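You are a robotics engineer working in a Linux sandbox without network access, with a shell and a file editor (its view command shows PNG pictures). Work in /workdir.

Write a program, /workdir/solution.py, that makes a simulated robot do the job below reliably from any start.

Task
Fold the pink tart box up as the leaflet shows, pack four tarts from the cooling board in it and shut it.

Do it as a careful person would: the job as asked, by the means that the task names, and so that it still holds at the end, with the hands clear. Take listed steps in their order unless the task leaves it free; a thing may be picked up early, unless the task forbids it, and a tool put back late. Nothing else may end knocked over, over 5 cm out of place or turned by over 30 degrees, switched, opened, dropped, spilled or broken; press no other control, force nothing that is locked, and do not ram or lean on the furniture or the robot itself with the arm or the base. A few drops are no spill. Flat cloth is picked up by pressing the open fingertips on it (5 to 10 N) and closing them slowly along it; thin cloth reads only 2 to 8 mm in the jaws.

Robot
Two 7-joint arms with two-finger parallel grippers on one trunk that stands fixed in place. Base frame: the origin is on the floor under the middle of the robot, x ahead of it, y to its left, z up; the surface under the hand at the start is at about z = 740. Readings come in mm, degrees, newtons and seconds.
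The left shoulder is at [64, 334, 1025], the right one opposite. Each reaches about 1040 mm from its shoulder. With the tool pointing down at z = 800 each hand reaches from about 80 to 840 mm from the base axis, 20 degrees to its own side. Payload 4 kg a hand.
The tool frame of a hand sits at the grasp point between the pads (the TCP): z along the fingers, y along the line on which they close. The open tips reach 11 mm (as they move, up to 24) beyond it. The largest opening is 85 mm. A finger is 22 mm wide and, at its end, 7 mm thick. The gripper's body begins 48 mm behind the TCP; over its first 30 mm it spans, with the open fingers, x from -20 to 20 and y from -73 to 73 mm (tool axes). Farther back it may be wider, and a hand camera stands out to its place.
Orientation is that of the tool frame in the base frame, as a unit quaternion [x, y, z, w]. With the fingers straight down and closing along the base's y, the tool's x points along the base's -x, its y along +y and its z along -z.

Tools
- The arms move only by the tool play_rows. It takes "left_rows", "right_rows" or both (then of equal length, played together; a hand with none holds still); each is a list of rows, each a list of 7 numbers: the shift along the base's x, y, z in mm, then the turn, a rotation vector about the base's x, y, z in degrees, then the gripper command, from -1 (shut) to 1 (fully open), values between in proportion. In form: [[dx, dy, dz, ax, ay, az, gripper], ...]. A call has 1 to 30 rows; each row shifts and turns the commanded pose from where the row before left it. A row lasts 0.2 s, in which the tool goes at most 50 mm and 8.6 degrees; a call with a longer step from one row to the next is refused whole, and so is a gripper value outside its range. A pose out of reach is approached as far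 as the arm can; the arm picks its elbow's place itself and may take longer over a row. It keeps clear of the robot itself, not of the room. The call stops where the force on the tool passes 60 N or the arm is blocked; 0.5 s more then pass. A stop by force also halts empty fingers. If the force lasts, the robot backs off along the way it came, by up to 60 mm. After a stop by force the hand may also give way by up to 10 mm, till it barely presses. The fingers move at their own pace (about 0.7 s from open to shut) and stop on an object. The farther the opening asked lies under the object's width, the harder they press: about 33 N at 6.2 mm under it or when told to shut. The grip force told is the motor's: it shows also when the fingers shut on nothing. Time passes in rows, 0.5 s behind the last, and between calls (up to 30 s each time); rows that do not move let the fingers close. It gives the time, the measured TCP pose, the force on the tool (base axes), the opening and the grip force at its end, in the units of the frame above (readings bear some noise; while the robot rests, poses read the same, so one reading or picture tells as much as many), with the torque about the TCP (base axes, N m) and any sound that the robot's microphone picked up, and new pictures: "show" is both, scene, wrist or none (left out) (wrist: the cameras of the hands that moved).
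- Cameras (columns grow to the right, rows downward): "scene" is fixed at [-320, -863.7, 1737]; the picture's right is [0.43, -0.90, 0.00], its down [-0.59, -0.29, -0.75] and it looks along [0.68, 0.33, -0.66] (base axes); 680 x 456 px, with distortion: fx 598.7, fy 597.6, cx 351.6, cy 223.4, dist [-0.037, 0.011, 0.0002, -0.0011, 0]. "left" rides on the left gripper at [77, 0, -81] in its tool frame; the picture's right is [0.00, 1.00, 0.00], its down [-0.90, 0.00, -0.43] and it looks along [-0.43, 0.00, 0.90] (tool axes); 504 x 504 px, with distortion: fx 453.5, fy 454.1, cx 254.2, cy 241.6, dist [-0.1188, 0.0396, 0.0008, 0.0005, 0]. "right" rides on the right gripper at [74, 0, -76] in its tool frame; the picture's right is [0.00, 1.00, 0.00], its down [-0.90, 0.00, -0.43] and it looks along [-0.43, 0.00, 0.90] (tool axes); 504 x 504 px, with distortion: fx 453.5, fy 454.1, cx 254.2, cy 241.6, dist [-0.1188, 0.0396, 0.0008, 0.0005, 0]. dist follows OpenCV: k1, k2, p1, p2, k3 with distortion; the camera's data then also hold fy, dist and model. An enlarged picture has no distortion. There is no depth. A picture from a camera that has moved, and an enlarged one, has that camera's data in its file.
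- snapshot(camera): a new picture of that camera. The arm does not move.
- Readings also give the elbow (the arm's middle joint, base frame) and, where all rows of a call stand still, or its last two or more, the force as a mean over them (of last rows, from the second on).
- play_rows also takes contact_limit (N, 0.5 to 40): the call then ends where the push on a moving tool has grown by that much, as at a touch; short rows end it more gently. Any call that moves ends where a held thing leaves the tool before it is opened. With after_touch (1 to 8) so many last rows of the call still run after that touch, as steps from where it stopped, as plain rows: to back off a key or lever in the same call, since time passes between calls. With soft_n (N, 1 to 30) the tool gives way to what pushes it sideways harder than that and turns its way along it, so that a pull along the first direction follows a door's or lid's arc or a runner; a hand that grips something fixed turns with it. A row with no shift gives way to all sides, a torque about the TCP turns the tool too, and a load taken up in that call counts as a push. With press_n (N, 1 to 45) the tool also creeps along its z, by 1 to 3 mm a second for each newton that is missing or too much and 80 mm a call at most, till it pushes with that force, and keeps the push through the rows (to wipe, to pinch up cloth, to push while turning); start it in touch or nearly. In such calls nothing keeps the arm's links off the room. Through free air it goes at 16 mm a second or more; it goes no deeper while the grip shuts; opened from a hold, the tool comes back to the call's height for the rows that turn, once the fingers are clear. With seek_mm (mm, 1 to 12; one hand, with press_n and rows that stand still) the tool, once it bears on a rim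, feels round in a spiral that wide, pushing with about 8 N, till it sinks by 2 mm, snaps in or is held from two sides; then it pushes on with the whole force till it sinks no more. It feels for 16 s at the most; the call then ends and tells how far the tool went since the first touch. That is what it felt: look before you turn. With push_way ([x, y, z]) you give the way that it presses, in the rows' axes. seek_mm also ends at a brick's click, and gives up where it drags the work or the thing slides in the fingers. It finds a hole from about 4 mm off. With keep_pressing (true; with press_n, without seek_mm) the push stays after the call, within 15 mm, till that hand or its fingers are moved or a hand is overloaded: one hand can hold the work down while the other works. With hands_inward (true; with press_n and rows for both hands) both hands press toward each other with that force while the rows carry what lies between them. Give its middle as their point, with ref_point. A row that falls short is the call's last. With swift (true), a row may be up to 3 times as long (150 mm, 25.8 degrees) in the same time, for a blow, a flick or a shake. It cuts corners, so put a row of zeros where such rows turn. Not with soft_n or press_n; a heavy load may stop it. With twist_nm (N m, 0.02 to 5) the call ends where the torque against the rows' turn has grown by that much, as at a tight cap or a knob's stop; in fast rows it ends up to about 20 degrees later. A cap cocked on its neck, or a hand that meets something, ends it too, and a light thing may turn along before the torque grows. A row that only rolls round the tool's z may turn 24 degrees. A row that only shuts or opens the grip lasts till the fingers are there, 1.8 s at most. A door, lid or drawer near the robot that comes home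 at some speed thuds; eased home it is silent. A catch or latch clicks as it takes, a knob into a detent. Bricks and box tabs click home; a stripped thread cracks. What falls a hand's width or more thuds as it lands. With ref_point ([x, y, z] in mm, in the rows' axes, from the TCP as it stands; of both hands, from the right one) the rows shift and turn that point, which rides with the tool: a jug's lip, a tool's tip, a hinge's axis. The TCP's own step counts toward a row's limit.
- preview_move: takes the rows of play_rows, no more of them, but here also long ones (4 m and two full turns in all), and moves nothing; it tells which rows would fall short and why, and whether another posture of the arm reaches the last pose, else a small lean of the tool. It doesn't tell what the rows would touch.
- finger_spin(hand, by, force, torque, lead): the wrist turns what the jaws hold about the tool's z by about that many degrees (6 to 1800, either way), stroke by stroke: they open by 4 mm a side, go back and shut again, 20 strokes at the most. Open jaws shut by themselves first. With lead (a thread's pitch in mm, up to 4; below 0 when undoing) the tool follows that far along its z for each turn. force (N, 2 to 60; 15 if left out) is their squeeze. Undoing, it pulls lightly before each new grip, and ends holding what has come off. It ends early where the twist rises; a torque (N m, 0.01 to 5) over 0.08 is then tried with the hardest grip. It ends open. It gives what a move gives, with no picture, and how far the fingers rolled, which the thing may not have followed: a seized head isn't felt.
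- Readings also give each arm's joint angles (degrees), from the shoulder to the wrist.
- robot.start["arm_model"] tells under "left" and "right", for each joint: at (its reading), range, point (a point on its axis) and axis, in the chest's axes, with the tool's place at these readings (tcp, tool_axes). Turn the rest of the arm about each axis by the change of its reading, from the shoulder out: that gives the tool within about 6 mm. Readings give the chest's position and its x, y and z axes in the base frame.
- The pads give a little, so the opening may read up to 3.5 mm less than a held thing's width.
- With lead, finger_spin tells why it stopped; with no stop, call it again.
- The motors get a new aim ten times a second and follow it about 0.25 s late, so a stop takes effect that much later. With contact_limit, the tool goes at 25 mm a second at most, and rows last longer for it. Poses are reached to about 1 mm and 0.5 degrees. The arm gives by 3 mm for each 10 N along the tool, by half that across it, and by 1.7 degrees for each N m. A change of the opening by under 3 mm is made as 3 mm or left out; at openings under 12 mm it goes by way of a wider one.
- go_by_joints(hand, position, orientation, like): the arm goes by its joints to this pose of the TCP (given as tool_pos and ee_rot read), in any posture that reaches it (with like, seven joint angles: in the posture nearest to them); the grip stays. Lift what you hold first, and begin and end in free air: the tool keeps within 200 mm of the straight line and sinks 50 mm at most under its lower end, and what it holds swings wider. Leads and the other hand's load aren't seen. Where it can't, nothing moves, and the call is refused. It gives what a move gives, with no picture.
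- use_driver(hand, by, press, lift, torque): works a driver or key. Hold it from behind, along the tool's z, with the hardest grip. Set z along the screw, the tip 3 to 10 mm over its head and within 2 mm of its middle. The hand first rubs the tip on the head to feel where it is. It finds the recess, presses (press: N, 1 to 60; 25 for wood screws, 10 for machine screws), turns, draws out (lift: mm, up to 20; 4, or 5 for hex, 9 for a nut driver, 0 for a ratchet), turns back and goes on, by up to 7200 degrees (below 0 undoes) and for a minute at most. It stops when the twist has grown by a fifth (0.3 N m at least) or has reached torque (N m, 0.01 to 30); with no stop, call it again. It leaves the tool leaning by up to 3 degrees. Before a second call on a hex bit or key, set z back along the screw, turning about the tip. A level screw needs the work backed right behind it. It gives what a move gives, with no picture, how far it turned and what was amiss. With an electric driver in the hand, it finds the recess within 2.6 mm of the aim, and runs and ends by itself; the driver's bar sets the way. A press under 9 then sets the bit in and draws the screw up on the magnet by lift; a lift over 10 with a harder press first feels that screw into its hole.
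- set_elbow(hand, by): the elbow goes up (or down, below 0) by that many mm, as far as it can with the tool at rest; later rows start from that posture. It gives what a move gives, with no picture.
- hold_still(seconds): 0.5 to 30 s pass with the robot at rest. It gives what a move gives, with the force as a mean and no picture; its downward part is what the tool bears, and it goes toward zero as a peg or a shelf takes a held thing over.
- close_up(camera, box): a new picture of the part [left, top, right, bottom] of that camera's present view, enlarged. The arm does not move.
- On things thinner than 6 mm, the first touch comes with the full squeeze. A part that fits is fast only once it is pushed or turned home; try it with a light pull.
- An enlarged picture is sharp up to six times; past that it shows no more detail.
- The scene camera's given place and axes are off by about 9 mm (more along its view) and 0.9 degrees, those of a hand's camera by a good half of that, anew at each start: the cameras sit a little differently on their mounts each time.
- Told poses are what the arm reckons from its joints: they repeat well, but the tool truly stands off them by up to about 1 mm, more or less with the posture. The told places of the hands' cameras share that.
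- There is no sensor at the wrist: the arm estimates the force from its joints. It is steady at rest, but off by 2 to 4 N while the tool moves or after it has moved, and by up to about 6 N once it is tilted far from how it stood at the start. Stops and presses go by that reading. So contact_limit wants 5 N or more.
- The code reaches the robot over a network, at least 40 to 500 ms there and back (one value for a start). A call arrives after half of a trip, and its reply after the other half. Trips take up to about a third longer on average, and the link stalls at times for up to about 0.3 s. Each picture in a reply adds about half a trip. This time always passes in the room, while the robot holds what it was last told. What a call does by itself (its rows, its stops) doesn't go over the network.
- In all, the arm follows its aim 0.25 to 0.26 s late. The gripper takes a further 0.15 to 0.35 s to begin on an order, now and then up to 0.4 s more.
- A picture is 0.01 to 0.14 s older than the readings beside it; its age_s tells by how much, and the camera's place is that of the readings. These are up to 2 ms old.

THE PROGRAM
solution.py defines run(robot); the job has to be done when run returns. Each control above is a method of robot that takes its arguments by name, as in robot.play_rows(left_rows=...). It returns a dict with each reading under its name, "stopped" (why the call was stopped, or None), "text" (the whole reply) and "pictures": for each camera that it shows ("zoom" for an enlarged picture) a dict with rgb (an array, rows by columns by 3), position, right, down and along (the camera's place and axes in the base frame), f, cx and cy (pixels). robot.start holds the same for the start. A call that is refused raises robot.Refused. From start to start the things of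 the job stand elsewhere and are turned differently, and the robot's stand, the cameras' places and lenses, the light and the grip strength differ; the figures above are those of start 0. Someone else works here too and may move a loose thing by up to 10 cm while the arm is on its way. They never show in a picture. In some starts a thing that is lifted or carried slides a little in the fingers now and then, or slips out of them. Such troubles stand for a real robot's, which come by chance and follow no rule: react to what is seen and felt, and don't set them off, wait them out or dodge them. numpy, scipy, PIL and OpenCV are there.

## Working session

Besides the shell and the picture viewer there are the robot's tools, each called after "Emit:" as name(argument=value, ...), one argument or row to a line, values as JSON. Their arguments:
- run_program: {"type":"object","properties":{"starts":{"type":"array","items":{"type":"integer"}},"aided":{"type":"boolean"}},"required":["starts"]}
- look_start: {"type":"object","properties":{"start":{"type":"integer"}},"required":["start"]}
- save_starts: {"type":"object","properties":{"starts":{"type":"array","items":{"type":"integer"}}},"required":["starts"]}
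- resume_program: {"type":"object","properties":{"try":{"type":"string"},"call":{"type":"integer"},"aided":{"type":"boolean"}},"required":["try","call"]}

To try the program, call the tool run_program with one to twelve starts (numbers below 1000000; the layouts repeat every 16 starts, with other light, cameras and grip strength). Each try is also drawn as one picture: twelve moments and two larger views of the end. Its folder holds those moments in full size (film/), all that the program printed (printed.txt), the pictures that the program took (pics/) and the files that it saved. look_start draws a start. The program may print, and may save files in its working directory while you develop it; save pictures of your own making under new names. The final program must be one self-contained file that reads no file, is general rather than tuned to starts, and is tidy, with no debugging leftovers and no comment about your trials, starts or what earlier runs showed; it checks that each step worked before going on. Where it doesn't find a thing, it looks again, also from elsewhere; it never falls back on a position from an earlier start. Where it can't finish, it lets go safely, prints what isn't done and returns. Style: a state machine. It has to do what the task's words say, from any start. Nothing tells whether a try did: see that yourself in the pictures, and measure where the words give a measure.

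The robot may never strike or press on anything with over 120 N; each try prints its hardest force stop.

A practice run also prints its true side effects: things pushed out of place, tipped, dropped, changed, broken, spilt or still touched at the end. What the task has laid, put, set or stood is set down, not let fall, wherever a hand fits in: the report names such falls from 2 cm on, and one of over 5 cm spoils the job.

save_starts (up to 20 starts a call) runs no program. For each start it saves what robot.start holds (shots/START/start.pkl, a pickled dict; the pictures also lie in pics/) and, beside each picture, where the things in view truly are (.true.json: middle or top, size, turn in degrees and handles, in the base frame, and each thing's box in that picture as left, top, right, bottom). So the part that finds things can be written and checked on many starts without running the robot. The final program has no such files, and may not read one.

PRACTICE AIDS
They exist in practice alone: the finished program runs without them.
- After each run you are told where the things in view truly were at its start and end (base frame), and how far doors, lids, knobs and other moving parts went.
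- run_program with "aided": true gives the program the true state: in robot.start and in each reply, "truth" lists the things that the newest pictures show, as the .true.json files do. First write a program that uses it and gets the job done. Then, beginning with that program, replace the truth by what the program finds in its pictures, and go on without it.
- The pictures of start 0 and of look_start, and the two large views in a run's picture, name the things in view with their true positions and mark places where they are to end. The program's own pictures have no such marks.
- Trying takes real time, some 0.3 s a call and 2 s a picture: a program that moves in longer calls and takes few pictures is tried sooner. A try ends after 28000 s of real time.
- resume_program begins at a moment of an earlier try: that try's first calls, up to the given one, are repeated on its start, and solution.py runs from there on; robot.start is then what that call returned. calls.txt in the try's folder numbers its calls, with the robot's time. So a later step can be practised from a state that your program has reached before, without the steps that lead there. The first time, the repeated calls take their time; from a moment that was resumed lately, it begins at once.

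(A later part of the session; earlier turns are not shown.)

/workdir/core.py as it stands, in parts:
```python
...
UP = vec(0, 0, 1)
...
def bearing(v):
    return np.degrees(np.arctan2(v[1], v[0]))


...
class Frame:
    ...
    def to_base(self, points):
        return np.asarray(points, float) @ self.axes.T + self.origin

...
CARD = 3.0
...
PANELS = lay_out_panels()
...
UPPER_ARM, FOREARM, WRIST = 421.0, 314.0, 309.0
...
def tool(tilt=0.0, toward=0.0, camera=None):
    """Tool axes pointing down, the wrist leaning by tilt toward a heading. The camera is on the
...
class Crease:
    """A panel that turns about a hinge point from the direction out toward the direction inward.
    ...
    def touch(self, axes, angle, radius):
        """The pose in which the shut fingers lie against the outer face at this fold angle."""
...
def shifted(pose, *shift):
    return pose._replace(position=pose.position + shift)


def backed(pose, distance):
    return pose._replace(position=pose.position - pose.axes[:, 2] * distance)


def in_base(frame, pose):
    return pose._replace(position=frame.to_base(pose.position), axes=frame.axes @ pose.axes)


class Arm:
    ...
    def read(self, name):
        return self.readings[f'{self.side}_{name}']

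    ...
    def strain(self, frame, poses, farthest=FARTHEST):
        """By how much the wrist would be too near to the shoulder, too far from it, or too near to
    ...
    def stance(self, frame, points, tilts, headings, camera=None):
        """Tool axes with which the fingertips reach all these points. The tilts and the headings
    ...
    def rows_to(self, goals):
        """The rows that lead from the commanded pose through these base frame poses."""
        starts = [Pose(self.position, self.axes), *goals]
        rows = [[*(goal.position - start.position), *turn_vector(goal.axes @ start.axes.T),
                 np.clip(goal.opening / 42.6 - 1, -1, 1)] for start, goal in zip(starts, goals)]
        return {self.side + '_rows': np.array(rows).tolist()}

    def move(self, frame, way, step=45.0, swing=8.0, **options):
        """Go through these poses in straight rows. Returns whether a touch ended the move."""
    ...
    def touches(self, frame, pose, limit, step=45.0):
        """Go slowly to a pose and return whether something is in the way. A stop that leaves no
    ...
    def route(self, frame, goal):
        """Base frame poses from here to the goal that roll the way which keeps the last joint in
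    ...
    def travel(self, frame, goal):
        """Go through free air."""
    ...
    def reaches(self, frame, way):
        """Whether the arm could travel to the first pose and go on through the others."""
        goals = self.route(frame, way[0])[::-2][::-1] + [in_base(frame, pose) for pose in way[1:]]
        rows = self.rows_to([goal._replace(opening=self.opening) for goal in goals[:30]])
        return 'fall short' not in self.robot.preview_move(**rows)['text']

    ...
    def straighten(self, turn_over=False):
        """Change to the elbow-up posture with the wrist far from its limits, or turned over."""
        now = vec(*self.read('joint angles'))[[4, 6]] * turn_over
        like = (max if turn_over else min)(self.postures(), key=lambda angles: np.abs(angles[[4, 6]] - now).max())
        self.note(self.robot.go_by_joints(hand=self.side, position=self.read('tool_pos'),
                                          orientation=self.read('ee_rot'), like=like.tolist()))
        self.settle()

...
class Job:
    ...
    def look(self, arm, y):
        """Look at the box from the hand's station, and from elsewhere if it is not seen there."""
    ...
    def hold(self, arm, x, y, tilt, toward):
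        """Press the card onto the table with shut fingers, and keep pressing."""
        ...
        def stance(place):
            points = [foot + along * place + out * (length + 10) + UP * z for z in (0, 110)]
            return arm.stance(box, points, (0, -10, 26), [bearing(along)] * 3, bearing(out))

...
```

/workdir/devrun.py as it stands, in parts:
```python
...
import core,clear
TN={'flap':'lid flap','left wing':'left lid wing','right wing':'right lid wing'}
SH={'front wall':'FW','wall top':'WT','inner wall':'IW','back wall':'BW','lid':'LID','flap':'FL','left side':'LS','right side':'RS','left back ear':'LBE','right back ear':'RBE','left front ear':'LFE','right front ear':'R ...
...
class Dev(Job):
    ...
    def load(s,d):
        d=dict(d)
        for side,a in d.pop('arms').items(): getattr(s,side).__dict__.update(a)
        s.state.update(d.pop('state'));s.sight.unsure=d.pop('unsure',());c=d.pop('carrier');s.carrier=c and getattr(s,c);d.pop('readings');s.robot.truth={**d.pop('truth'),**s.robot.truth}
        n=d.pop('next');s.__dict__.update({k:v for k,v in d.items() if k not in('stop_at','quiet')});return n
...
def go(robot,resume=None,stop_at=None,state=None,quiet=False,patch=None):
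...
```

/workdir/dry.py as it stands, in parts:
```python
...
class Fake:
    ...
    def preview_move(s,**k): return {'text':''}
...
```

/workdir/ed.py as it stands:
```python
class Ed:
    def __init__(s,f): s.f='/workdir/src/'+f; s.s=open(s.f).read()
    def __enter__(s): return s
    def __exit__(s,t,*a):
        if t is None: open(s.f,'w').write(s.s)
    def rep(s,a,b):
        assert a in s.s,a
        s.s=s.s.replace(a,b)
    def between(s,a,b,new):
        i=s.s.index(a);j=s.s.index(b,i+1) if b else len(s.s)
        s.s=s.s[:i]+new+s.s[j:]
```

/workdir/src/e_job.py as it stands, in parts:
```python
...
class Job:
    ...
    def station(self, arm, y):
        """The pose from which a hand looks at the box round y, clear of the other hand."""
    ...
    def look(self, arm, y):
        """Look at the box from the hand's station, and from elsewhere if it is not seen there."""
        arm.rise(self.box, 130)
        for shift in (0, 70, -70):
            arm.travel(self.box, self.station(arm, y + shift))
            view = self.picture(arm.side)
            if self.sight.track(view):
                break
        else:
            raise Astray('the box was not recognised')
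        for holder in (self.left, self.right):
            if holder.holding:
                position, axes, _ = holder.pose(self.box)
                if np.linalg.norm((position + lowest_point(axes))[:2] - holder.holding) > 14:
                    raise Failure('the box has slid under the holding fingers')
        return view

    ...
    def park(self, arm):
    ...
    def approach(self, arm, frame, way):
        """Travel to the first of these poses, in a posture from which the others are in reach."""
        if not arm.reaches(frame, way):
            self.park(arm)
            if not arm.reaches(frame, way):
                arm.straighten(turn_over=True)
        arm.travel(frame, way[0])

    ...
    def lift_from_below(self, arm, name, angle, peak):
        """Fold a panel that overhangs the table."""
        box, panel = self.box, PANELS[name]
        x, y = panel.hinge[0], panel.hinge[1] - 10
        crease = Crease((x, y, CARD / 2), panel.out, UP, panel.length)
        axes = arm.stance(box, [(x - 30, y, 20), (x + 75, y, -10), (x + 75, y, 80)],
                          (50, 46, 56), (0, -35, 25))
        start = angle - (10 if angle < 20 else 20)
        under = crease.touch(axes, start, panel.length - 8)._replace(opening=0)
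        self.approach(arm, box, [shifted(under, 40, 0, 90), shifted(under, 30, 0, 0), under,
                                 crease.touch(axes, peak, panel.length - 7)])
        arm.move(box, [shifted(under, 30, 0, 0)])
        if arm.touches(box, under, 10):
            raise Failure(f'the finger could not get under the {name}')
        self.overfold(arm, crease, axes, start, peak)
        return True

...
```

View /workdir/runs/072_start39/film.png

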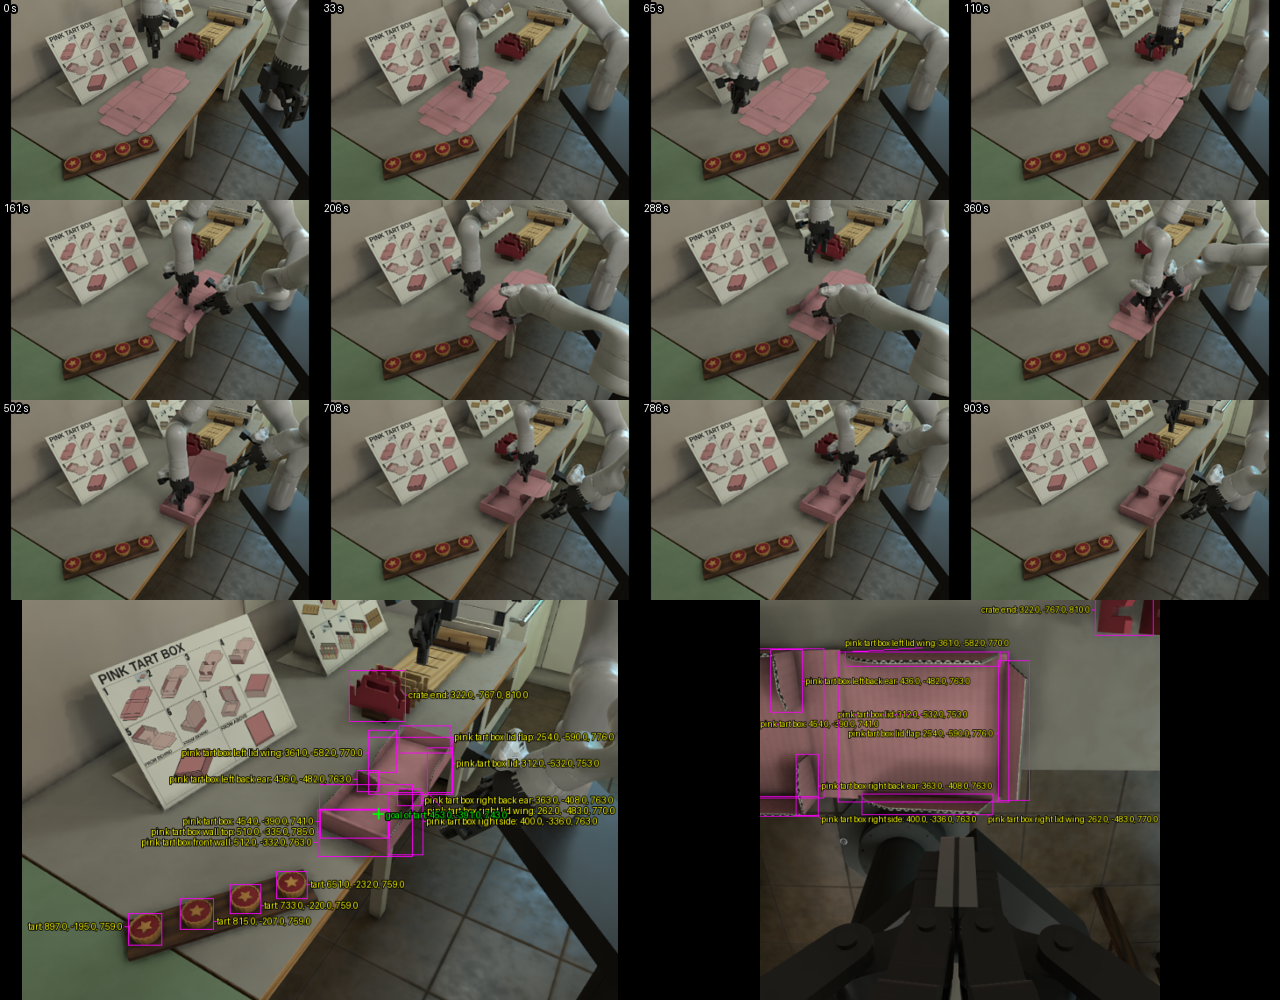

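```bash
cd /workdir && for r in 061_start7 066_start23 072_start39; do python - <<E
import pickle,glob,numpy as np
import dv
f=[f for f in sorted(glob.glob('runs/$r/state_*.pkl'))]
for g in f:
    d=pickle.load(open(g,'rb'))
    if d['next'] in('fold_right_wing','calibrate'): print('$r',g[-8:-4],d['next'],{k:round(d['state'][k]) for k in ('x','y','yaw')})
E
done
cat > solution.py <<'E'
import sys;sys.path.insert(0,'/workdir')
from devrun import *
def run(robot):
    def patch(j):
        def test():
            arm,box=j.left,j.box
            j.hold(j.right,-20,215,8,180);j.look(arm,190)
            panel=PANELS['right wing']
            for y in (195,178):
                x=72;crease=Crease((x,y,1.5),panel.out,UP,panel.length)
                ax=arm.stance(box,[(x-30,y,20),(x+75,y,-10),(x+75,y,80)],(50,46,56),(0,-35,25))
                print('stance',y,np.degrees(np.arccos(-ax[2,2])).round(),bearing(-ax[:,2]).round())
                for tilt in (40,46,52):
                    out=[]
                    for h in (-45,-35,-25,-15,0,15):
                        axes=tool(tilt,h);under=crease.touch(axes,-10,panel.length-8)._replace(opening=0)
                        way=[shifted(under,40,0,90),shifted(under,30,0,0),under,crease.touch(axes,162,panel.length-7)]
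                        goals=arm.route(box,way[0])[::-2][::-1]+[in_base(box,p) for p in way[1:]]
                        t=robot.preview_move(**arm.rows_to([g._replace(opening=0) for g in goals]))['text']
                        m=re.search(r'row ([\d,]+) \(row \d+: (.*?); short by ([\d.]+)',t)
                        w=box.to_base(backed(way[1],WRIST).position)
                        out.append(f"{h}:{'ok' if not m else m.group(1)+'/'+str(len(goals))+' '+m.group(2)[-10:]+' '+m.group(3)} s{arm.strain(box,way):.0f} c{np.linalg.norm((w-arm.other.shoulder)[:2]):.0f}")
                    print(y,tilt,' | '.join(out))
            raise Done
        j.fold_right_wing=test
    go(robot,resume=('072_start39',282),quiet=True,patch=patch)
E
```

```text
061_start7 0050 calibrate {'x': 450, 'y': -390, 'yaw': 133}
061_start7 0317 fold_right_wing {'x': 456, 'y': -390, 'yaw': 134}
066_start23 0059 calibrate {'x': 453, 'y': -378, 'yaw': 134}
066_start23 0299 fold_right_wing {'x': 464, 'y': -387, 'yaw': 135}
072_start39 0054 calibrate {'x': 447, 'y': -389, 'yaw': 134}
072_start39 0282 fold_right_wing {'x': 453, 'y': -394, 'yaw': 135}
072_start39 0304 fold_right_wing {'x': 452, 'y': -388, 'yaw': 134}
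072_start39 0324 fold_right_wing {'x': 452, 'y': -388, 'yaw': 134}
072_start39 0344 fold_right_wing {'x': 452, 'y': -389, 'yaw': 134}
```

Emit:
resume_program(
  try="072_start39",
  call=282,
)

```text
start 39: the program ran to its end; ended at 621 s after 47 calls; force stops 0; side effects: tart box lid is still touched; picture: runs/073_start39/film.png
truly, at the start (base frame, mm): pink tart box middle [636.0, -464.0, 741.0], turned 134.0 degrees; tart middle [897.0, -195.0, 759.0], turned 99.0 degrees; pink tart box inside top [635.0, -465.0, 743.0], turned 134.0 degrees; tart middle [733.0, -220.0, 759.0], turned 173.0 degrees; tart middle [815.0, -207.0, 759.0], turned 136.0 degrees; tart middle [651.0, -232.0, 759.0], turned -150.0 degrees; pink tart box back wall middle [561.0, -536.0, 741.0], turned to -0.0 degrees (shut 90.0, open 0.0); pink tart box right back ear middle [494.0, -465.0, 741.0], turned to 0.0 degrees (shut 90.0, open 0.0); pink tart box right side middle [568.0, -393.0, 741.0], turned to 0.0 degrees (shut 90.0, open 0.0); pink tart box left back ear middle [630.0, -606.0, 741.0], turned to 0.0 degrees (shut 90.0, open 0.0); pink tart box lid middle [491.0, -604.0, 741.0], turned to 0.0 degrees (shut 90.0, open 0.0); pink tart box left side middle [704.0, -535.0, 741.0], turned to 0.0 degrees (shut 90.0, open 0.0); pink tart box right lid wing middle [427.0, -542.0, 741.0], turned to 0.0 degrees (shut 90.0, open 0.0); pink tart box left lid wing middle [550.0, -669.0, 741.0], turned to 0.0 degrees (shut 90.0, open 0.0); pink tart box front wall middle [710.0, -393.0, 741.0], turned to -0.0 degrees (shut 90.0, open 0.0); pink tart box right front ear middle [644.0, -321.0, 741.0], turned to -0.0 degrees (shut 90.0, open 0.0)
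truly, at the end (base frame, mm): pink tart box middle [453.0, -389.0, 745.0], turned 134.0 degrees; tart middle [897.0, -195.0, 759.0], turned 99.0 degrees; pink tart box inside top [452.0, -390.0, 746.0], turned 134.0 degrees; tart middle [733.0, -220.0, 759.0], turned 173.0 degrees; tart middle [815.0, -207.0, 759.0], turned 136.0 degrees; tart middle [651.0, -232.0, 759.0], turned -150.0 degrees; pink tart box lid middle [309.0, -529.0, 741.0], turned to 0.0 degrees (shut 90.0, open 0.0); pink tart box left lid wing middle [356.0, -582.0, 758.0], turned to 96.7 degrees (shut 90.0, open 0.0); pink tart box lid flap middle [248.0, -588.0, 756.0], turned to 61.8 degrees (shut 90.0, open 0.0); pink tart box right lid wing middle [245.0, -468.0, 741.0], turned to -0.0 degrees (shut 90.0, open 0.0); pink tart box back wall middle [379.0, -461.0, 741.0], turned to 2.4 degrees (shut 90.0, open 0.0); pink tart box left back ear middle [433.0, -481.0, 763.0], turned to 91.7 degrees (shut 90.0, open 0.0); pink tart box right back ear middle [360.0, -407.0, 763.0], turned to 91.1 degrees (shut 90.0, open 0.0); crate end middle [322.0, -767.0, 810.0], turned -135.0 degrees; pink tart box left side middle [506.0, -444.0, 767.0], turned to 90.4 degrees (shut 90.0, open 0.0); pink tart box right side middle [399.0, -335.0, 767.0], turned to 90.4 degrees (shut 90.0, open 0.0)
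truly, parts that move: pink tart box back wall turns from 90 (shut) to 0 (open) degrees: -0 at the start, -0.1 to 90 on the way, 2.4 at the end; pink tart box right back ear turns from 90 (shut) to 0 (open) degrees: 0 at the start, -60.1 to 158.5 on the way, 91.1 at the end; pink tart box right side turns from 90 (shut) to 0 (open) degrees: 0 at the start, 0 to 155 on the way, 90.4 at the end; pink tart box left back ear turns from 90 (shut) to 0 (open) degrees: 0 at the start, -66.4 to 158.5 on the way, 91.7 at the end; pink tart box lid turns from 90 (shut) to 0 (open) degrees: 0 at the start, -2.4 to 0.2 on the way, 0 at the end; pink tart box left side turns from 90 (shut) to 0 (open) degrees: 0 at the start, -0.1 to 156.9 on the way, 90.4 at the end; pink tart box right lid wing turns from 90 (shut) to 0 (open) degrees: 0 at the start, 0 to 0 on the way, -0 at the end; pink tart box left lid wing turns from 90 (shut) to 0 (open) degrees: 0 at the start, 0 to 163 on the way, 96.7 at the end
stance 195 50.0 -30.0
195 40 -45:ok s0 c197 | -35:ok s1 c165 | -25:ok s34 c131 | -15:ok s68 c98 | 0:ok s124 c50 | 15:ok s147 c25
195 46 -45:ok s0 c212 | -35:ok s0 c178 | -25:ok s23 c145 | -15:ok s61 c112 | 0:ok s117 c68 | 15:ok s139 c50
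195 52 -45:ok s0 c227 | -35:ok s0 c193 | -25:ok s12 c160 | -15:ok s53 c128 | 0:ok s120 c87 | 15:ok s127 c72
stance 178 50.0 -25.0
178 40 -45:ok s0 c214 | -35:ok s0 c182 | -25:ok s17 c148 | -15:ok s51 c115 | 0:ok s107 c65 | 15:ok s155 c20
178 46 -45:ok s0 c229 | -35:ok s0 c195 | -25:ok s6 c162 | -15:3/5 bot's body 4.0 s44 c128 | 0:ok s102 c79 | 15:ok s149 c45
178 52 -45:ok s0 c244 | -35:ok s0 c210 | -25:ok s0 c176 | -15:ok s37 c142 | 0:ok s104 c96 | 15:ok s137 c68
end c293 t612 real 21s err[-7.5, 1.8, 0.9] 0.4 BW5/0 LID-5/0 | FW89 WT85 IW94 FL62 LS90 LBE92 LFE90 LW97 RS90 RBE91 RFE90
```

```bash
cd /workdir && sed -i 's/r.row (\[\\d,\]+) /r"short: rows? ([\\d, -]+) /; s/short by (\[\\d.\]+)'"'"',t)/short by ([\\d.]+)",t)/' solution.py && sed -i "s/'ok' if not m else/('ok' if 'fall short' not in t else t[:80]) if not m else/" solution.py && grep -n "re.search\|out.append" solution.py
```

```text
20:                        m=re.search(r"short: rows? ([\d, -]+) \(row \d+: (.*?); short by ([\d.]+)",t)
22:                        out.append(f"{h}:{('ok' if 'fall short' not in t else t[:80]) if not m else m.group(1)+'/'+str(len(goals))+' '+m.group(2)[-10:]+' '+m.group(3)} s{arm.strain(box,way):.0f} c{np.linalg.norm((w-arm.other.shoulder)[:2]):.0f}")
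```

Emit:
resume_program(
  try="072_start39",
  call=282,
)

```text
start 39: the program ran to its end; ended at 620 s after 47 calls; force stops 0; side effects: tart box lid is still touched; picture: runs/074_start39/film.png
truly, at the start (base frame, mm): pink tart box middle [636.0, -464.0, 741.0], turned 134.0 degrees; tart middle [897.0, -195.0, 759.0], turned 99.0 degrees; pink tart box inside top [635.0, -465.0, 743.0], turned 134.0 degrees; tart middle [733.0, -220.0, 759.0], turned 173.0 degrees; tart middle [815.0, -207.0, 759.0], turned 136.0 degrees; tart middle [651.0, -232.0, 759.0], turned -150.0 degrees; pink tart box back wall middle [561.0, -536.0, 741.0], turned to -0.0 degrees (shut 90.0, open 0.0); pink tart box right back ear middle [494.0, -465.0, 741.0], turned to 0.0 degrees (shut 90.0, open 0.0); pink tart box right side middle [568.0, -393.0, 741.0], turned to 0.0 degrees (shut 90.0, open 0.0); pink tart box left back ear middle [630.0, -606.0, 741.0], turned to 0.0 degrees (shut 90.0, open 0.0); pink tart box lid middle [491.0, -604.0, 741.0], turned to 0.0 degrees (shut 90.0, open 0.0); pink tart box left side middle [704.0, -535.0, 741.0], turned to 0.0 degrees (shut 90.0, open 0.0); pink tart box right lid wing middle [427.0, -542.0, 741.0], turned to 0.0 degrees (shut 90.0, open 0.0); pink tart box left lid wing middle [550.0, -669.0, 741.0], turned to 0.0 degrees (shut 90.0, open 0.0); pink tart box front wall middle [710.0, -393.0, 741.0], turned to -0.0 degrees (shut 90.0, open 0.0); pink tart box right front ear middle [644.0, -321.0, 741.0], turned to -0.0 degrees (shut 90.0, open 0.0)
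truly, at the end (base frame, mm): pink tart box middle [453.0, -389.0, 745.0], turned 134.0 degrees; tart middle [897.0, -195.0, 759.0], turned 99.0 degrees; pink tart box inside top [452.0, -390.0, 746.0], turned 134.0 degrees; tart middle [733.0, -220.0, 759.0], turned 173.0 degrees; tart middle [815.0, -207.0, 759.0], turned 136.0 degrees; tart middle [651.0, -232.0, 759.0], turned -150.0 degrees; pink tart box lid middle [309.0, -529.0, 741.0], turned to 0.0 degrees (shut 90.0, open 0.0); pink tart box left lid wing middle [355.0, -581.0, 758.0], turned to 96.7 degrees (shut 90.0, open 0.0); pink tart box lid flap middle [248.0, -588.0, 756.0], turned to 61.8 degrees (shut 90.0, open 0.0); pink tart box right lid wing middle [245.0, -468.0, 741.0], turned to -0.0 degrees (shut 90.0, open 0.0); pink tart box back wall middle [379.0, -461.0, 741.0], turned to 2.2 degrees (shut 90.0, open 0.0); pink tart box left back ear middle [433.0, -481.0, 763.0], turned to 91.7 degrees (shut 90.0, open 0.0); pink tart box right back ear middle [360.0, -406.0, 763.0], turned to 91.1 degrees (shut 90.0, open 0.0); crate end middle [322.0, -767.0, 810.0], turned -135.0 degrees; pink tart box left side middle [506.0, -444.0, 766.0], turned to 90.4 degrees (shut 90.0, open 0.0); pink tart box right side middle [399.0, -335.0, 766.0], turned to 90.4 degrees (shut 90.0, open 0.0)
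truly, parts that move: pink tart box back wall turns from 90 (shut) to 0 (open) degrees: -0 at the start, -0 to 2.2 on the way, 2.2 at the end; pink tart box right back ear turns from 90 (shut) to 0 (open) degrees: 0 at the start, 0 to 91.2 on the way, 91.1 at the end; pink tart box right side turns from 90 (shut) to 0 (open) degrees: 0 at the start, 0 to 90.4 on the way, 90.4 at the end; pink tart box left back ear turns from 90 (shut) to 0 (open) degrees: 0 at the start, 0 to 91.7 on the way, 91.7 at the end; pink tart box lid turns from 90 (shut) to 0 (open) degrees: 0 at the start, -0.8 to 0.1 on the way, 0 at the end; pink tart box left side turns from 90 (shut) to 0 (open) degrees: 0 at the start, 0 to 90.4 on the way, 90.4 at the end; pink tart box right lid wing turns from 90 (shut) to 0 (open) degrees: 0 at the start, 0 to 0 on the way, -0 at the end; pink tart box left lid wing turns from 90 (shut) to 0 (open) degrees: 0 at the start, 0 to 96.7 on the way, 96.7 at the end
stance 195 50.0 -30.0
195 40 -45:3, 4/5 bot's body 24.0 s0 c197 | -35:3, 4/5 bot's body 37.0 s1 c165 | -25:3, 4/5 bot's body 30.0 s34 c131 | -15:2, 3, 4, 5/5  other arm 43.0 s68 c98 | 0:1, 2, 3, 4, 5/5 bot's body 8.0 s124 c50 | 15:2, 3, 4, 5, 6/6 bot's body 43.0 s147 c25
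195 46 -45:3, 4/5 bot's body 27.0 s0 c212 | -35:3, 4/5 bot's body 41.0 s0 c178 | -25:3, 4/5 bot's body 27.0 s23 c145 | -15:2, 3/5  other arm 31.0 s61 c112 | 0:1, 2, 3, 4, 5/5 bot's body 17.0 s117 c68 | 15:1, 2, 3, 4, 5, 6/6 bot's body 7.0 s139 c50
195 52 -45:3, 4/5 bot's body 28.0 s0 c227 | -35:3, 4/5 bot's body 28.0 s0 c193 | -25:3, 4/5 bot's body 25.0 s12 c160 | -15:2, 3, 4/5  other arm 21.0 s53 c128 | 0:1, 2, 3, 4, 5/5 bot's body 23.0 s120 c87 | 15:1, 2, 3, 4, 5, 6/6 bot's body 11.0 s127 c72
stance 178 50.0 -25.0
178 40 -45:ok s0 c214 | -35:3, 4/5 bot's body 25.0 s0 c182 | -25:3, 4/5 bot's body 6.0 s17 c148 | -15:ok s51 c115 | 0:1, 2, 3, 4, 5/5 bot's body 4.0 s107 c65 | 15:2, 3, 4, 5, 6/6 bot's body 41.0 s155 c20
178 46 -45:ok s0 c229 | -35:3, 4/5 bot's body 28.0 s0 c195 | -25:3, 4/5 bot's body 6.0 s6 c162 | -15:ok s44 c128 | 0:1, 2, 3, 4, 5/5 bot's body 14.0 s102 c79 | 15:1, 2, 3, 4, 5, 6/6 bot's body 5.0 s149 c45
178 52 -45:ok s0 c244 | -35:3, 4/5 bot's body 13.0 s0 c210 | -25:3, 4/5 bot's body 7.0 s0 c176 | -15:3, 4/5 bot's body 7.0 s37 c142 | 0:1, 2, 3, 4, 5/5 bot's body 20.0 s104 c96 | 15:1, 2, 3, 4, 5, 6/6 bot's body 10.0 s137 c68
end c293 t610 real 19s err[-7.1, 1.6, 0.9] 0.6 BW4/0 LID-5/0 FL65/62 | FW89 WT85 IW94 FL62 LS90 LBE92 LFE90 LW97 RS90 RBE91 RFE90
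```

```bash
cd /workdir && grep -h PREVIEW runs/06[1-6]_start*/log.txt runs/072*/log.txt | sed 's/^[0-9]* t[0-9]* //; s/:[0-9]*//g; s/[0-9.]\+/N/g; s/row N\(, N\)*/row N/g' | cut -c1-220 | sort | uniq -c | sort -rn; grep -c PREVIEW runs/06[1-6]_start*/log.txt runs/072*/log.txt | grep -v ":0"; grep -h "out of reach" runs/06[56]_start*/log.txt runs/072*/log.txt | grep -v "lift_elbow" | awk '{print $3}' | sed 's/:[0-9]*//g' | sort | uniq -c
```

```text
     14 reaches<approach<lift_from_below PREVIEW left hand would fall short row N (row N the arm would meet the robot's body; short by N mm and N degrees; another posture of the arm reaches the last pose)
     10 reaches<approach<raise_wall PREVIEW left hand would fall short row N (row N the arm would meet the robot's body; short by N mm and N degrees; another posture of the arm reaches the last pose)
      4 reaches<approach<fold_lid PREVIEW left hand would fall short row N (row N the arm would meet the other arm; short by N mm and N degrees; another posture of the arm reaches the last pose)
      2 reaches<approach<hold PREVIEW left hand would fall short row N (row N the arm would meet the robot's body; short by N mm and N degrees; another posture of the arm reaches the last pose)
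runs/061_start10/log.txt:2
runs/061_start15/log.txt:4
runs/061_start7/log.txt:2
runs/061_start8/log.txt:8
runs/065_start24/log.txt:2
runs/066_start23/log.txt:2
runs/072_start36/log.txt:1
runs/072_start39/log.txt:8
runs/072_start43/log.txt:1
      3 lift_from_below<fold<fold_right_wing
      2 make_room<recover
      1 place_box
      2 rise<park<recover
      4 rise<withdraw<recover
     10 the
     11 travel<look<raise_lid
      6 travel<park<recover
      9 travel<place_box
      2 withdraw<recover
```

```bash
cd /workdir && for r in 065_start24 066_start23 072_start36 072_start43 061_start8; do echo "## $r"; grep -A3 PREVIEW runs/$r/log.txt | sed 's/| box.*//; s/left hand would fall short//; s/; another.*//' | cut -c1-170 | head -9; done; grep "out of reach" runs/06[56]_start*/log.txt runs/072*/log.txt | grep "place_box" | sed 's/| box[^!]*//' | cut -c6-330
```

```text
## 065_start24
306 t644 reaches:771<approach:1120<lift_from_below:1243 PREVIEW : row 3 (row 3: the arm would meet the robot's body; short by 4.0 mm and 0.0 degrees
307 t648 travel:761<park:1114<approach:1121 L8 tip[182.5, -70.5, 140.7] F[2.2, -0.9, 0.3] w85.2g0.0 j7=89/34/46/123/60/-21/-74,el631 
308 t648 reaches:771<approach:1122<lift_from_below:1243 PREVIEW : row 5 (row 5: the arm would meet the robot's body; short by 4.0 mm and 0.0 degrees
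309 t654 straighten:790<approach:1123<lift_from_below:1243 L0 tip[182.2, -70.6, 140.7] F[0.7, -1.2, 0.9] w85.2g0.0 j7=55/28/-0/122/-25/-12/18,el656 
310 t657 travel:761<approach:1124<lift_from_below:1243 L8 tip[143.7, 195.4, 66.1] F[1.7, -3.5, 1.6] w0.0g22.3 j7=88/48/2/108/-45/-29/21,el566 
311 t658 lift_from_below:1245<fold:1231<fold_right_wing:1590 L3 tip[134.1, 195.6, -22.5] F[1.5, -1.6, 1.4] w0.0g21.9 j7=84/60/-2/104/-36/-37/14,el494 
## 066_start23
311 t594 reaches:771<approach:1120<lift_from_below:1245 PREVIEW : row 3, 4 (row 3: the arm would meet the robot's body; short by 8.0 mm and 0.0 degrees
312 t597 travel:761<park:1114<approach:1121 L7 tip[182.3, -70.3, 141.5] F[0.5, -0.8, 3.0] w84.6g0.0 j7=81/35/24/109/2/0/-22,el629 
313 t597 reaches:771<approach:1122<lift_from_below:1245 PREVIEW : row 5, 6 (row 5: the arm would meet the robot's body; short by 10.0 mm and 0.0 degrees
314 t603 straighten:790<approach:1123<lift_from_below:1245 L0 tip[182.2, -70.3, 142.0] F[1.2, -1.5, 0.2] w84.6g0.2 j7=66/34/1/109/-86/-12/71,el635 
315 t605 travel:761<approach:1124<lift_from_below:1245 L8 tip[141.3, 195.1, 59.1] F[1.3, -2.3, 0.2] w0.0g27.5 j7=69/56/-20/92/-47/-26/50,el522 
316 t606 lift_from_below:1247<fold:1233<fold_right_wing:1596 L2 tip[131.2, 194.8, -28.5] F[1.9, -1.9, 0.4] w0.0g27.8 j7=68/68/-22/88/-36/-32/44,el447 
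## 072_start36
139 t276 reaches:773<approach:1123<hold:1182 PREVIEW : row 1, 2, 3 (row 1: the arm would meet the robot's body; short by 25.0 mm and 3.0 degrees
140 t277 lift_elbow:798<travel:760<park:1117 L0 tip[120.5, 56.4, 194.4] F[1.7, -1.0, -0.3] w85.3g0.0 j7=93/32/34/108/115/-2/-138,el638 
141 t279 travel:763<park:1117<approach:1124 L5 tip[182.4, -69.9, 141.9] F[3.1, -1.1, -1.6] w85.3g0.1 j7=46/28/-9/122/141/13/-145,el657 
143 t283 travel:763<approach:1127<hold:1182 L7 tip[-7.6, 55.2, 99.0] F[1.6, -0.1, -2.5] w0.0g18.6 j7=58/56/-24/72/71/44/-87,el525 
## 072_start43
137 t317 reaches:773<approach:1123<hold:1182 PREVIEW : row 1, 2, 3 (row 1: the arm would meet the robot's body; short by 37.0 mm and 5.0 degrees
138 t319 lift_elbow:798<travel:760<park:1117 L0 tip[121.4, 57.5, 194.4] F[-1.8, -1.6, -0.8] w85.2g0.1 j7=91/32/32/110/115/-1/-138,el642 
139 t321 travel:763<park:1117<approach:1124 L5 tip[182.4, -69.9, 141.6] F[-1.6, -0.2, -1.0] w85.2g0.1 j7=45/27/-9/123/143/13/-147,el659 
141 t326 travel:763<approach:1127<hold:1182 L7 tip[-7.8, 55.6, 99.3] F[-2.8, -1.0, -0.6] w0.0g21.5 j7=56/55/-25/73/72/45/-89,el527 
## 061_start8
221 t509 reaches:764<approach:1113<raise_wall:1326 PREVIEW : row 3 (row 3: the arm would meet the robot's body; short by 9.0 mm and 0.0 degrees
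222 t513 travel:754<park:1107<approach:1114 L6 tip[181.8, -69.5, 142.6] F[-0.6, 2.8, -0.7] w85.2g0.1 j7=99/34/43/120/56/-8/-83,el630 
223 t513 reaches:764<approach:1115<raise_wall:1326 PREVIEW : row 4 (row 4: the arm would meet the robot's body; short by 9.0 mm and 0.0 degrees
224 t521 straighten:783<approach:1116<raise_wall:1326 L0 tip[181.2, -68.6, 142.5] F[-0.0, 2.5, -3.1] w85.2g0.0 j7=69/29/1/119/-70/-16/50,el652 
225 t524 travel:754<approach:1117<raise_wall:1326 L6 tip[118.6, 113.3, 70.8] F[1.1, 3.4, 0.4] w0.0g34.2 j7=89/55/-4/98/-72/-48/33,el526 
226 t525 raise_wall:1327<fold_back_wall:1560 L3 tip[108.3, 107.5, -16.2] F[0.1, 5.6, -1.7] w0.0g34.0 j7=88/66/-3/94/-64/-50/22,el454 
--
241 t555 reaches:764<approach:1113<raise_wall:1326 PREVIEW : row 3 (row 3: the arm would meet the robot's body; short by 9.0 mm and 0.0 degrees
242 t560 travel:754<park:1107<approach:1114 L6 tip[183.2, -70.4, 140.9] F[0.4, 2.9, -4.1] w85.2g0.1 j7=62/30/-8/119/-73/-20/54,el651 
065_start18/log.txt:44 t100 place_box:1495 R2 tip[140.8, -54.1, 68.2] F[1.2, -0.7, -0.5] w0.0g21.6 j7=84/56/60/85/-50/69/-14,el519 !right hand out of reach, approached as far as the arm can: row 1 (row 1: the arm would meet the other arm; short by 37.0 mm and 0.0 degrees)
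065_start18/log.txt:FAILURE place_box the right arm stopped: out of reach
065_start18/log.txt:55 t118 lift_elbow:796<travel:758<place_box:1492 R0 tip[19.4, 74.4, 285.7] F[0.8, -1.5, -0.4] w84.8g0.0 j7=48/16/19/95/-10/44/9,el688 !right hand out of reach, approached as far as the arm can: row 1
065_start18/log.txt:56 t120 travel:761<place_box:1492 R8 tip[112.7, -61.5, 115.7] F[1.8, -0.4, -0.4] w0.0g22.6 j7=64/40/21/84/-14/54/-31,el607 !right hand out of reach, approached as far as the arm can: row 6 (row 6: the arm would meet the other arm; short by 25.0 mm and 3.0 degrees)
065_start18/log.txt:57 t121 travel:761<place_box:1492 R3 tip[112.6, -61.2, 116.1] F[1.9, -0.5, -0.4] w0.0g22.3 j7=64/40/21/84/-14/54/-31,el607 !right hand out of reach, approached as far as the arm can: row 1 (row 1: the arm would meet the other arm; short by 33.0 mm and 5.0 degrees)
065_start18/log.txt:58 t122 travel:761<place_box:1492 R3 tip[112.6, -61.2, 116.0] F[1.8, -0.5, -0.4] w0.0g22.4 j7=64/40/21/84/-14/54/-31,el607 !right hand out of reach, approached as far as the arm can: row 1 (row 1: the arm would meet the other arm; short by 33.0 mm and 5.0 degrees)
065_start18/log.txt:FAILURE place_box the right arm stopped: out of reach
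065_start18/log.txt:69 t152 travel:761<place_box:1492 R8 tip[110.6, -58.5, 118.3] F[2.2, -2.1, 0.5] w0.0g22.1 j7=63/39/20/84/-13/54/-31,el609 !right hand out of reach, approached as far as the arm can: row 6 (row 6: the arm would meet the other arm; short by 29.0 mm and 4.0 degrees)
065_start18/log.txt:70 t153 travel:761<place_box:1492 R3 tip[110.4, -58.4, 118.9] F[2.2, -2.1, 0.6] w0.0g21.6 j7=63/39/20/84/-13/54/-31,el610 !right hand out of reach, approached as far as the arm can: row 1 (row 1: the arm would meet the other arm; short by 35.0 mm and 5.0 degrees)
065_start18/log.txt:71 t155 travel:761<place_box:1492 R3 tip[110.4, -58.4, 118.8] F[2.2, -2.1, 0.7] w0.0g22.1 j7=63/39/20/84/-13/54/-31,el610 !right hand out of reach, approached as far as the arm can: row 1 (row 1: the arm would meet the other arm; short by 36.0 mm and 5.0 degrees)
065_start18/log.txt:FAILURE place_box the right arm stopped: out of reach
065_start18/log.txt:80 t174 travel:761<place_box:1492 R8 tip[132.7, -45.4, 83.9] F[-0.2, -2.3, 0.3] w0.0g21.6 j7=63/42/19/86/-15/53/-36,el599 !right hand out of reach, approached as far as the arm can: row 7 (row 7: the arm would meet the other arm; short by 19.0 mm and 3.0 degrees)
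065_start18/log.txt:81 t176 travel:761<place_box:1492 R2 tip[132.4, -45.3, 84.3] F[-0.1, -2.2, 0.2] w0.0g21.5 j7=63/41/19/86/-15/53/-36,el599 !right hand out of reach, approached as far as the arm can: row 1 (row 1: the arm would meet the other arm; short by 19.0 mm and 3.0 degrees)
065_start18/log.txt:82 t177 travel:761<place_box:1492 R2 tip[132.5, -45.3, 84.2] F[-0.1, -2.2, 0.2] w0.0g20.8 j7=63/41/19/86/-15/53/-36,el599 !right hand out of reach, approached as far as the arm can: row 1 (row 1: the arm would meet the other arm; short by 20.0 mm and 3.0 degrees)
065_start18/log.txt:FAILURE place_box the right arm stopped: out of reach
065_start28/log.txt:25 t60 lift_elbow:796<travel:758<place_box:1492 R0 tip[6.7, 79.9, 286.2] F[-0.5, 1.5, -0.8] w85.2g0.1 j7=-46/12/-40/104/13/42/-11,el697 !right hand out of reach, approached as far as the arm can: row 1
065_start28/log.txt:34 t80 lift_elbow:796<travel:758<place_box:1492 R0 tip[7.4, 89.6, 286.4] F[0.1, 0.9, -0.6] w84.8g0.1 j7=-51/6/-47/110/7/41/-5,el704 !right hand out of reach, approached as far as the arm can: row 1
066_start17/log.txt:25 t53 lift_elbow:796<travel:758<place_box:1498 R0 tip[14.9, 76.4, 286.0] F[0.4, 1.2, -2.0] w84.8g0.2 j7=-37/11/-32/104/10/42/-8,el699 !right hand out of reach, approached as far as the arm can: row 1
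072_start41/log.txt:27 t60 lift_elbow:798<travel:760<place_box:1516 R0 tip[5.9, 80.6, 286.8] F[-0.4, 0.2, 0.3] w85.3g0.0 j7=-32/11/-12/102/4/42/-2,el698 !right hand out of reach, approached as far as the arm can: row 1
072_start44/log.txt:37 t98 lift_elbow:798<travel:760<place_box:1516 R0 tip[7.2, 89.5, 286.9] F[-0.7, 0.4, 0.3] w85.1g0.1 j7=-41/4/-37/110/5/41/-4,el705 !right hand out of reach, approached as far as the arm can: row 1
```

```bash
cd /workdir && sed -i 's/for y in (195,178)/for y in (176,168,160)/; s/shifted(under,40,0,90),shifted(under,30,0,0)/shifted(under,32,0,90),shifted(under,22,0,0)/; s/(-45,-35,-25,-15,0,15)/(-45,-40,-35,-30,-25,-20,-15)/; s/(40,46,52)/(44,50,56)/' solution.py && python - <<'E'
s=open('/workdir/solution.py').read()
s=s.replace("""+'/'+str(len(goals))+' '+m.group(2)[-10:]+' '+""","""+m.group(2)[-4:]+""").replace(""" c{np.linalg.norm((w-arm.other.shoulder)[:2]):.0f}""","")
open('/workdir/solution.py','w').write(s)
E
```

```text
(no output)
```

Emit:
resume_program(
  try="072_start39",
  call=282,
)

```text
start 39: the program ran to its end; ended at 627 s after 74 calls; force stops 0; side effects: tart box lid is still touched; picture: runs/075_start39/film.png
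truly, at the start (base frame, mm): pink tart box middle [636.0, -464.0, 741.0], turned 134.0 degrees; tart middle [897.0, -195.0, 759.0], turned 99.0 degrees; pink tart box inside top [635.0, -465.0, 743.0], turned 134.0 degrees; tart middle [733.0, -220.0, 759.0], turned 173.0 degrees; tart middle [815.0, -207.0, 759.0], turned 136.0 degrees; tart middle [651.0, -232.0, 759.0], turned -150.0 degrees; pink tart box back wall middle [561.0, -536.0, 741.0], turned to -0.0 degrees (shut 90.0, open 0.0); pink tart box right back ear middle [494.0, -465.0, 741.0], turned to 0.0 degrees (shut 90.0, open 0.0); pink tart box right side middle [568.0, -393.0, 741.0], turned to 0.0 degrees (shut 90.0, open 0.0); pink tart box left back ear middle [630.0, -606.0, 741.0], turned to 0.0 degrees (shut 90.0, open 0.0); pink tart box lid middle [491.0, -604.0, 741.0], turned to 0.0 degrees (shut 90.0, open 0.0); pink tart box left side middle [704.0, -535.0, 741.0], turned to 0.0 degrees (shut 90.0, open 0.0); pink tart box right lid wing middle [427.0, -542.0, 741.0], turned to 0.0 degrees (shut 90.0, open 0.0); pink tart box left lid wing middle [550.0, -669.0, 741.0], turned to 0.0 degrees (shut 90.0, open 0.0); pink tart box front wall middle [710.0, -393.0, 741.0], turned to -0.0 degrees (shut 90.0, open 0.0); pink tart box right front ear middle [644.0, -321.0, 741.0], turned to -0.0 degrees (shut 90.0, open 0.0)
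truly, at the end (base frame, mm): pink tart box middle [453.0, -389.0, 745.0], turned 134.0 degrees; tart middle [897.0, -195.0, 759.0], turned 99.0 degrees; pink tart box inside top [452.0, -390.0, 746.0], turned 134.0 degrees; tart middle [733.0, -220.0, 759.0], turned 173.0 degrees; tart middle [815.0, -207.0, 759.0], turned 136.0 degrees; tart middle [651.0, -232.0, 759.0], turned -150.0 degrees; pink tart box lid middle [309.0, -529.0, 741.0], turned to 0.0 degrees (shut 90.0, open 0.0); pink tart box left lid wing middle [356.0, -582.0, 758.0], turned to 96.7 degrees (shut 90.0, open 0.0); pink tart box lid flap middle [248.0, -588.0, 756.0], turned to 61.8 degrees (shut 90.0, open 0.0); pink tart box right lid wing middle [245.0, -468.0, 741.0], turned to -0.0 degrees (shut 90.0, open 0.0); pink tart box back wall middle [379.0, -461.0, 741.0], turned to 2.4 degrees (shut 90.0, open 0.0); pink tart box left back ear middle [433.0, -481.0, 763.0], turned to 91.7 degrees (shut 90.0, open 0.0); pink tart box right back ear middle [360.0, -407.0, 763.0], turned to 91.1 degrees (shut 90.0, open 0.0); crate end middle [322.0, -767.0, 810.0], turned -135.0 degrees; pink tart box left side middle [506.0, -444.0, 767.0], turned to 90.4 degrees (shut 90.0, open 0.0); pink tart box right side middle [399.0, -335.0, 767.0], turned to 90.4 degrees (shut 90.0, open 0.0)
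truly, parts that move: pink tart box back wall turns from 90 (shut) to 0 (open) degrees: -0 at the start, -0 to 2.4 on the way, 2.4 at the end; pink tart box right back ear turns from 90 (shut) to 0 (open) degrees: 0 at the start, 0 to 91.2 on the way, 91.1 at the end; pink tart box right side turns from 90 (shut) to 0 (open) degrees: 0 at the start, 0 to 90.4 on the way, 90.4 at the end; pink tart box left back ear turns from 90 (shut) to 0 (open) degrees: 0 at the start, 0 to 91.7 on the way, 91.7 at the end; pink tart box lid turns from 90 (shut) to 0 (open) degrees: 0 at the start, -0.8 to 0.1 on the way, 0 at the end; pink tart box left side turns from 90 (shut) to 0 (open) degrees: 0 at the start, 0 to 90.4 on the way, 90.4 at the end; pink tart box right lid wing turns from 90 (shut) to 0 (open) degrees: 0 at the start, 0 to 0 on the way, -0 at the end; pink tart box left lid wing turns from 90 (shut) to 0 (open) degrees: 0 at the start, 0 to 96.7 on the way, 96.7 at the end
stance 176 50.0 -25.0
176 44 -45:ok s0 | -40:ok s0 | -35:3body25.0 s0 | -30:3, 4body27.0 s0 | -25:3body7.0 s7 | -20:3body4.0 s26 | -15:ok s45
176 50 -45:ok s0 | -40:ok s0 | -35:3body28.0 s0 | -30:3, 4body10.0 s0 | -25:3, 4body8.0 s0 | -20:3, 4body6.0 s16 | -15:3, 4body4.0 s36
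176 56 -45:ok s0 | -40:ok s0 | -35:3body14.0 s0 | -30:3, 4body13.0 s0 | -25:3, 4body11.0 s0 | -20:3, 4body10.0 s9 | -15:3, 4body8.0 s33
stance 168 50.0 -25.0
168 44 -45:ok s0 | -40:ok s0 | -35:ok s0 | -30:3body21.0 s0 | -25:3body6.0 s0 | -20:ok s18 | -15:ok s37
168 50 -45:ok s0 | -40:ok s0 | -35:ok s0 | -30:3body7.0 s0 | -25:3body7.0 s0 | -20:3body6.0 s8 | -15:3body4.0 s28
168 56 -45:ok s0 | -40:ok s0 | -35:ok s0 | -30:3body11.0 s0 | -25:3body10.0 s0 | -20:3body10.0 s2 | -15:3, 4body8.0 s25
stance 160 50.0 -20.0
160 44 -45:ok s0 | -40:ok s0 | -35:ok s0 | -30:ok s0 | -25:ok s0 | -20:ok s10 | -15:ok s29
160 50 -45:ok s0 | -40:ok s0 | -35:ok s0 | -30:ok s0 | -25:ok s0 | -20:ok s0 | -15:ok s20
160 56 -45:ok s0 | -40:ok s0 | -35:ok s0 | -30:ok s0 | -25:3body7.0 s0 | -20:3body7.0 s0 | -15:3body7.0 s17
end c293 t611 real 24s err[-7.3, 1.8, 0.9] 0.5 BW4/0 LID-5/0 FL64/62 | FW89 WT85 IW94 FL62 LS90 LBE92 LFE90 LW97 RS90 RBE91 RFE90
```

```bash
cd /workdir && python - <<'E'
from ed import Ed
with Ed('e_job.py') as e:
    e.between('        """Fold a panel that overhangs the table."""','        if arm.touches(box, under, 10):','''        """Fold a panel that overhangs the table. At the wing the hand keeps off the robot's stand."""
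        box, panel = self.box, PANELS[name]
        y, headings = {'right side': (-10, (0, -35, 25)), 'right wing': (172, (-40, -45, 25))}[name]
        x = panel.hinge[0]
        crease = Crease((x, y, CARD / 2), panel.out, UP, panel.length)
        axes = arm.stance(box, [(x - 30, y, 20), (x + 75, y, -10), (x + 75, y, 80)], (50, 46, 56), headings)
        start = angle - (10 if angle < 20 else 20)
        under = crease.touch(axes, start, panel.length - 8)._replace(opening=0)
        beside = shifted(backed(under, 20), 16, 0, 0)
        self.approach(arm, box, [shifted(beside, 10, 0, 77), beside, under,
                                 crease.touch(axes, peak, panel.length - 7)])
        arm.move(box, [beside])
''')
    e.between('        if not arm.reaches(frame, way):\n            self.park(arm)','        arm.travel(frame, way[0])','''        for remedy in (lambda: self.park(arm), lambda: arm.straighten(turn_over=True), arm.straighten):
            if arm.reaches(frame, way):
                break
            remedy()
''')
    e.rep("""            arm.travel(self.box, self.station(arm, y + shift))
            view""","""            self.approach(arm, self.box, [self.station(arm, y + shift)])
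            view""")
E
cat dry.py | head -70; python dry.py 2>&1 | grep -i "wing\|layout\|start" | cut -c1-150
```

```text
# offline dry run: strain and hand clearance for a range of shoulder places
from dv import *
import core,clear,collections
D=pickle.load(open('shots/0/start.pkl','rb'))
VERB=len(sys.argv)>1
class Fake:
    class Refused(Exception): pass
    def __init__(s): s.start={k:v for k,v in D.items() if k!='pictures'};s.r={k:v for k,v in s.start.items()};s.rep=collections.defaultdict(lambda:[999,0,999,999,0,999,999,999]);s.job=None
    def out(s): return {**s.r,'text':'heard: click, click','stopped':None}
    def play_rows(s,**k):
        fr=sys._getframe(1);names=[]
        while fr:
            if fr.f_code.co_filename.endswith('core.py') and fr.f_code.co_name not in('move','step','run','fold','approach'):
                names.append(fr.f_code.co_name+(':'+fr.f_locals['name'] if isinstance(fr.f_locals.get('name'),str) else ''))
            fr=fr.f_back
        key='/'.join(names[::-1][:2])
        for h,o in(('left','right'),('right','left')):
            if h+'_rows' not in k: continue
            arm=getattr(s.job,h)
            Q=lambda h:(vec(*s.r[h+'_tool_pos']),Rotation.from_quat(s.r[h+'_ee_rot']).as_matrix())
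            other=clear.place(clear.hand_pts(s.r[o+'_width']),*Q(o));pos,ax=Q(h);R=s.rep[key+' '+h[0]]
            if names[0]=='travel':
                g=clear.card_gap(s.job.state,s.r,{h+'_width':(k[h+'_rows'][-1][6]+1)*42.6},k);R[5]=min(R[5],g[0])
                if g[0]<12 and VERB: print('   card',key,h,g)
            for row in k[h+'_rows']:
                pos=pos+row[:3];ax=turn(row[3:6])@ax;w=(row[6]+1)*42.6
                wr=pos-ax[:,2]*WRIST;d=np.linalg.norm(wr-arm.shoulder)
                R[0]=min(R[0],d);R[1]=max(R[1],d);R[2]=min(R[2],clear.gap(clear.place(clear.hand_pts(w),pos,ax),other)[0]);R[3]=min(R[3],np.linalg.norm((wr-arm.other.shoulder)[:2]))
                H=clear.place(clear.hand_pts(w),pos,ax);R[6]=min(R[6],(np.linalg.norm(np.maximum(np.c_[H[:,0]-165,np.abs(H[:,1])-460,H[:,2]-740],0),axis=1)-H[:,3]).min())
                R[7]=min(R[7],np.linalg.norm(wr-arm.other.links(),axis=1).min())
            if w<3 and names[0]=='shut_lid' and h=='left': w=9
            s.r[h+'_tool_pos']=pos.tolist();s.r[h+'_ee_rot']=Rotation.from_matrix(ax).as_quat().tolist();s.r[h+'_width']=w
            s.job.readings.update(s.r);q=min(arm.postures(),key=lambda a:np.abs(a[[4,6]]).max());s.r[h+'_joint angles']=q.tolist();R[4]=max(R[4],abs(q[5]));s.r[h+'_elbow']=(arm.shoulder+turn(UP*-q[0])@turn((0,q[1],0))@vec(0,0,UPPER_ARM)).tolist()
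        return s.out()
    def hold_still(s,**k): return s.out()
    set_elbow=go_by_joints=hold_still
    def preview_move(s,**k): return {'text':''}
class Dry(Job):
    def picture(s,c): return None
    def touch_table(s,f,pose): s.right.move(f,[pose]);return 0
    def edge_at(s,y): return 40
def one(yaw,d,sft):
    f=Fake();j=Dry(f);f.job=j;B=Frame((0,0,740),yaw);o=j.left.shoulder-B.axes@vec(d,sft,0)
    j.state.update(x=o[0],y=o[1],yaw=yaw);j.sight.track=lambda v:True;j.table=1
    j.stand_aside();j.park(j.right);j.park(j.left);f.rep.clear()
    inner=Arm.move
    st='fold_right_side'
    while st!='check_box':
        if st=='fold_left_side': j.state.update({n:-30 for n in HINGES if 'ear' in n})
        if st in('fold_left_side','fold_lid'):
            lb=j.lift_by_edge
            j.lift_by_edge=lambda r,n,a,p:(Job.lift_by_edge(j,r,n,a,p),Job.lift_by_edge(j,r,n,20,p))
        st=j.step(st)
    j.state.update({'back wall':36,'lid':0});j.park(j.left);j.shut_lid();j.park(j.right);j.look(j.left,0)
    return f.rep
if __name__=='__main__':
    np.set_printoptions(precision=0)
    for name,cases in(('diag',[(135,730,-90),(135,730,-160),(135,785,-227),(135,785,-90),(135,844,-120)]),('square',[(180,481,-300)])):
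        reps=[one(*c) for c in cases];print(name)
        for k in reps[0]:
            A=np.array([r[k] for r in reps if k in r]);v=[A[:,0].min(),A[:,1].max(),A[:,2].min(),A[:,3].min(),A[:,4].max(),A[:,5].min(),A[:,6].min(),A[:,7].min()]
            if v[0]<262 or v[1]>712 or v[2]<22 or v[3]<140 or v[4]>108 or v[5]<14 or v[6]<25 or v[7]<140: print('  ',k,'span %.0f..%.0f hands %.0f column %.0f j6 %.0f card %.0f plate %.0f link %.0f'%tuple(v))
   fold_back_ears/swing_ear:right back ear r span 295..585 hands 15 column 637 j6 57 card 119 plate 136 link 218
   fold_front_ears/swing_ear:right front ear r span 394..616 hands 19 column 607 j6 71 card 122 plate 247 link 222
   fold_right_wing/lift_from_below:right wing l span 411..621 hands 40 column 193 j6 42 card 37 plate 25 link 182
```

```bash
cd /workdir && cat > solution.py <<'E'
import sys;sys.path.insert(0,'/workdir')
from devrun import *
def run(robot): go(robot,resume=('072_start39',282),quiet=True)
E
```

```text
(no output)
```

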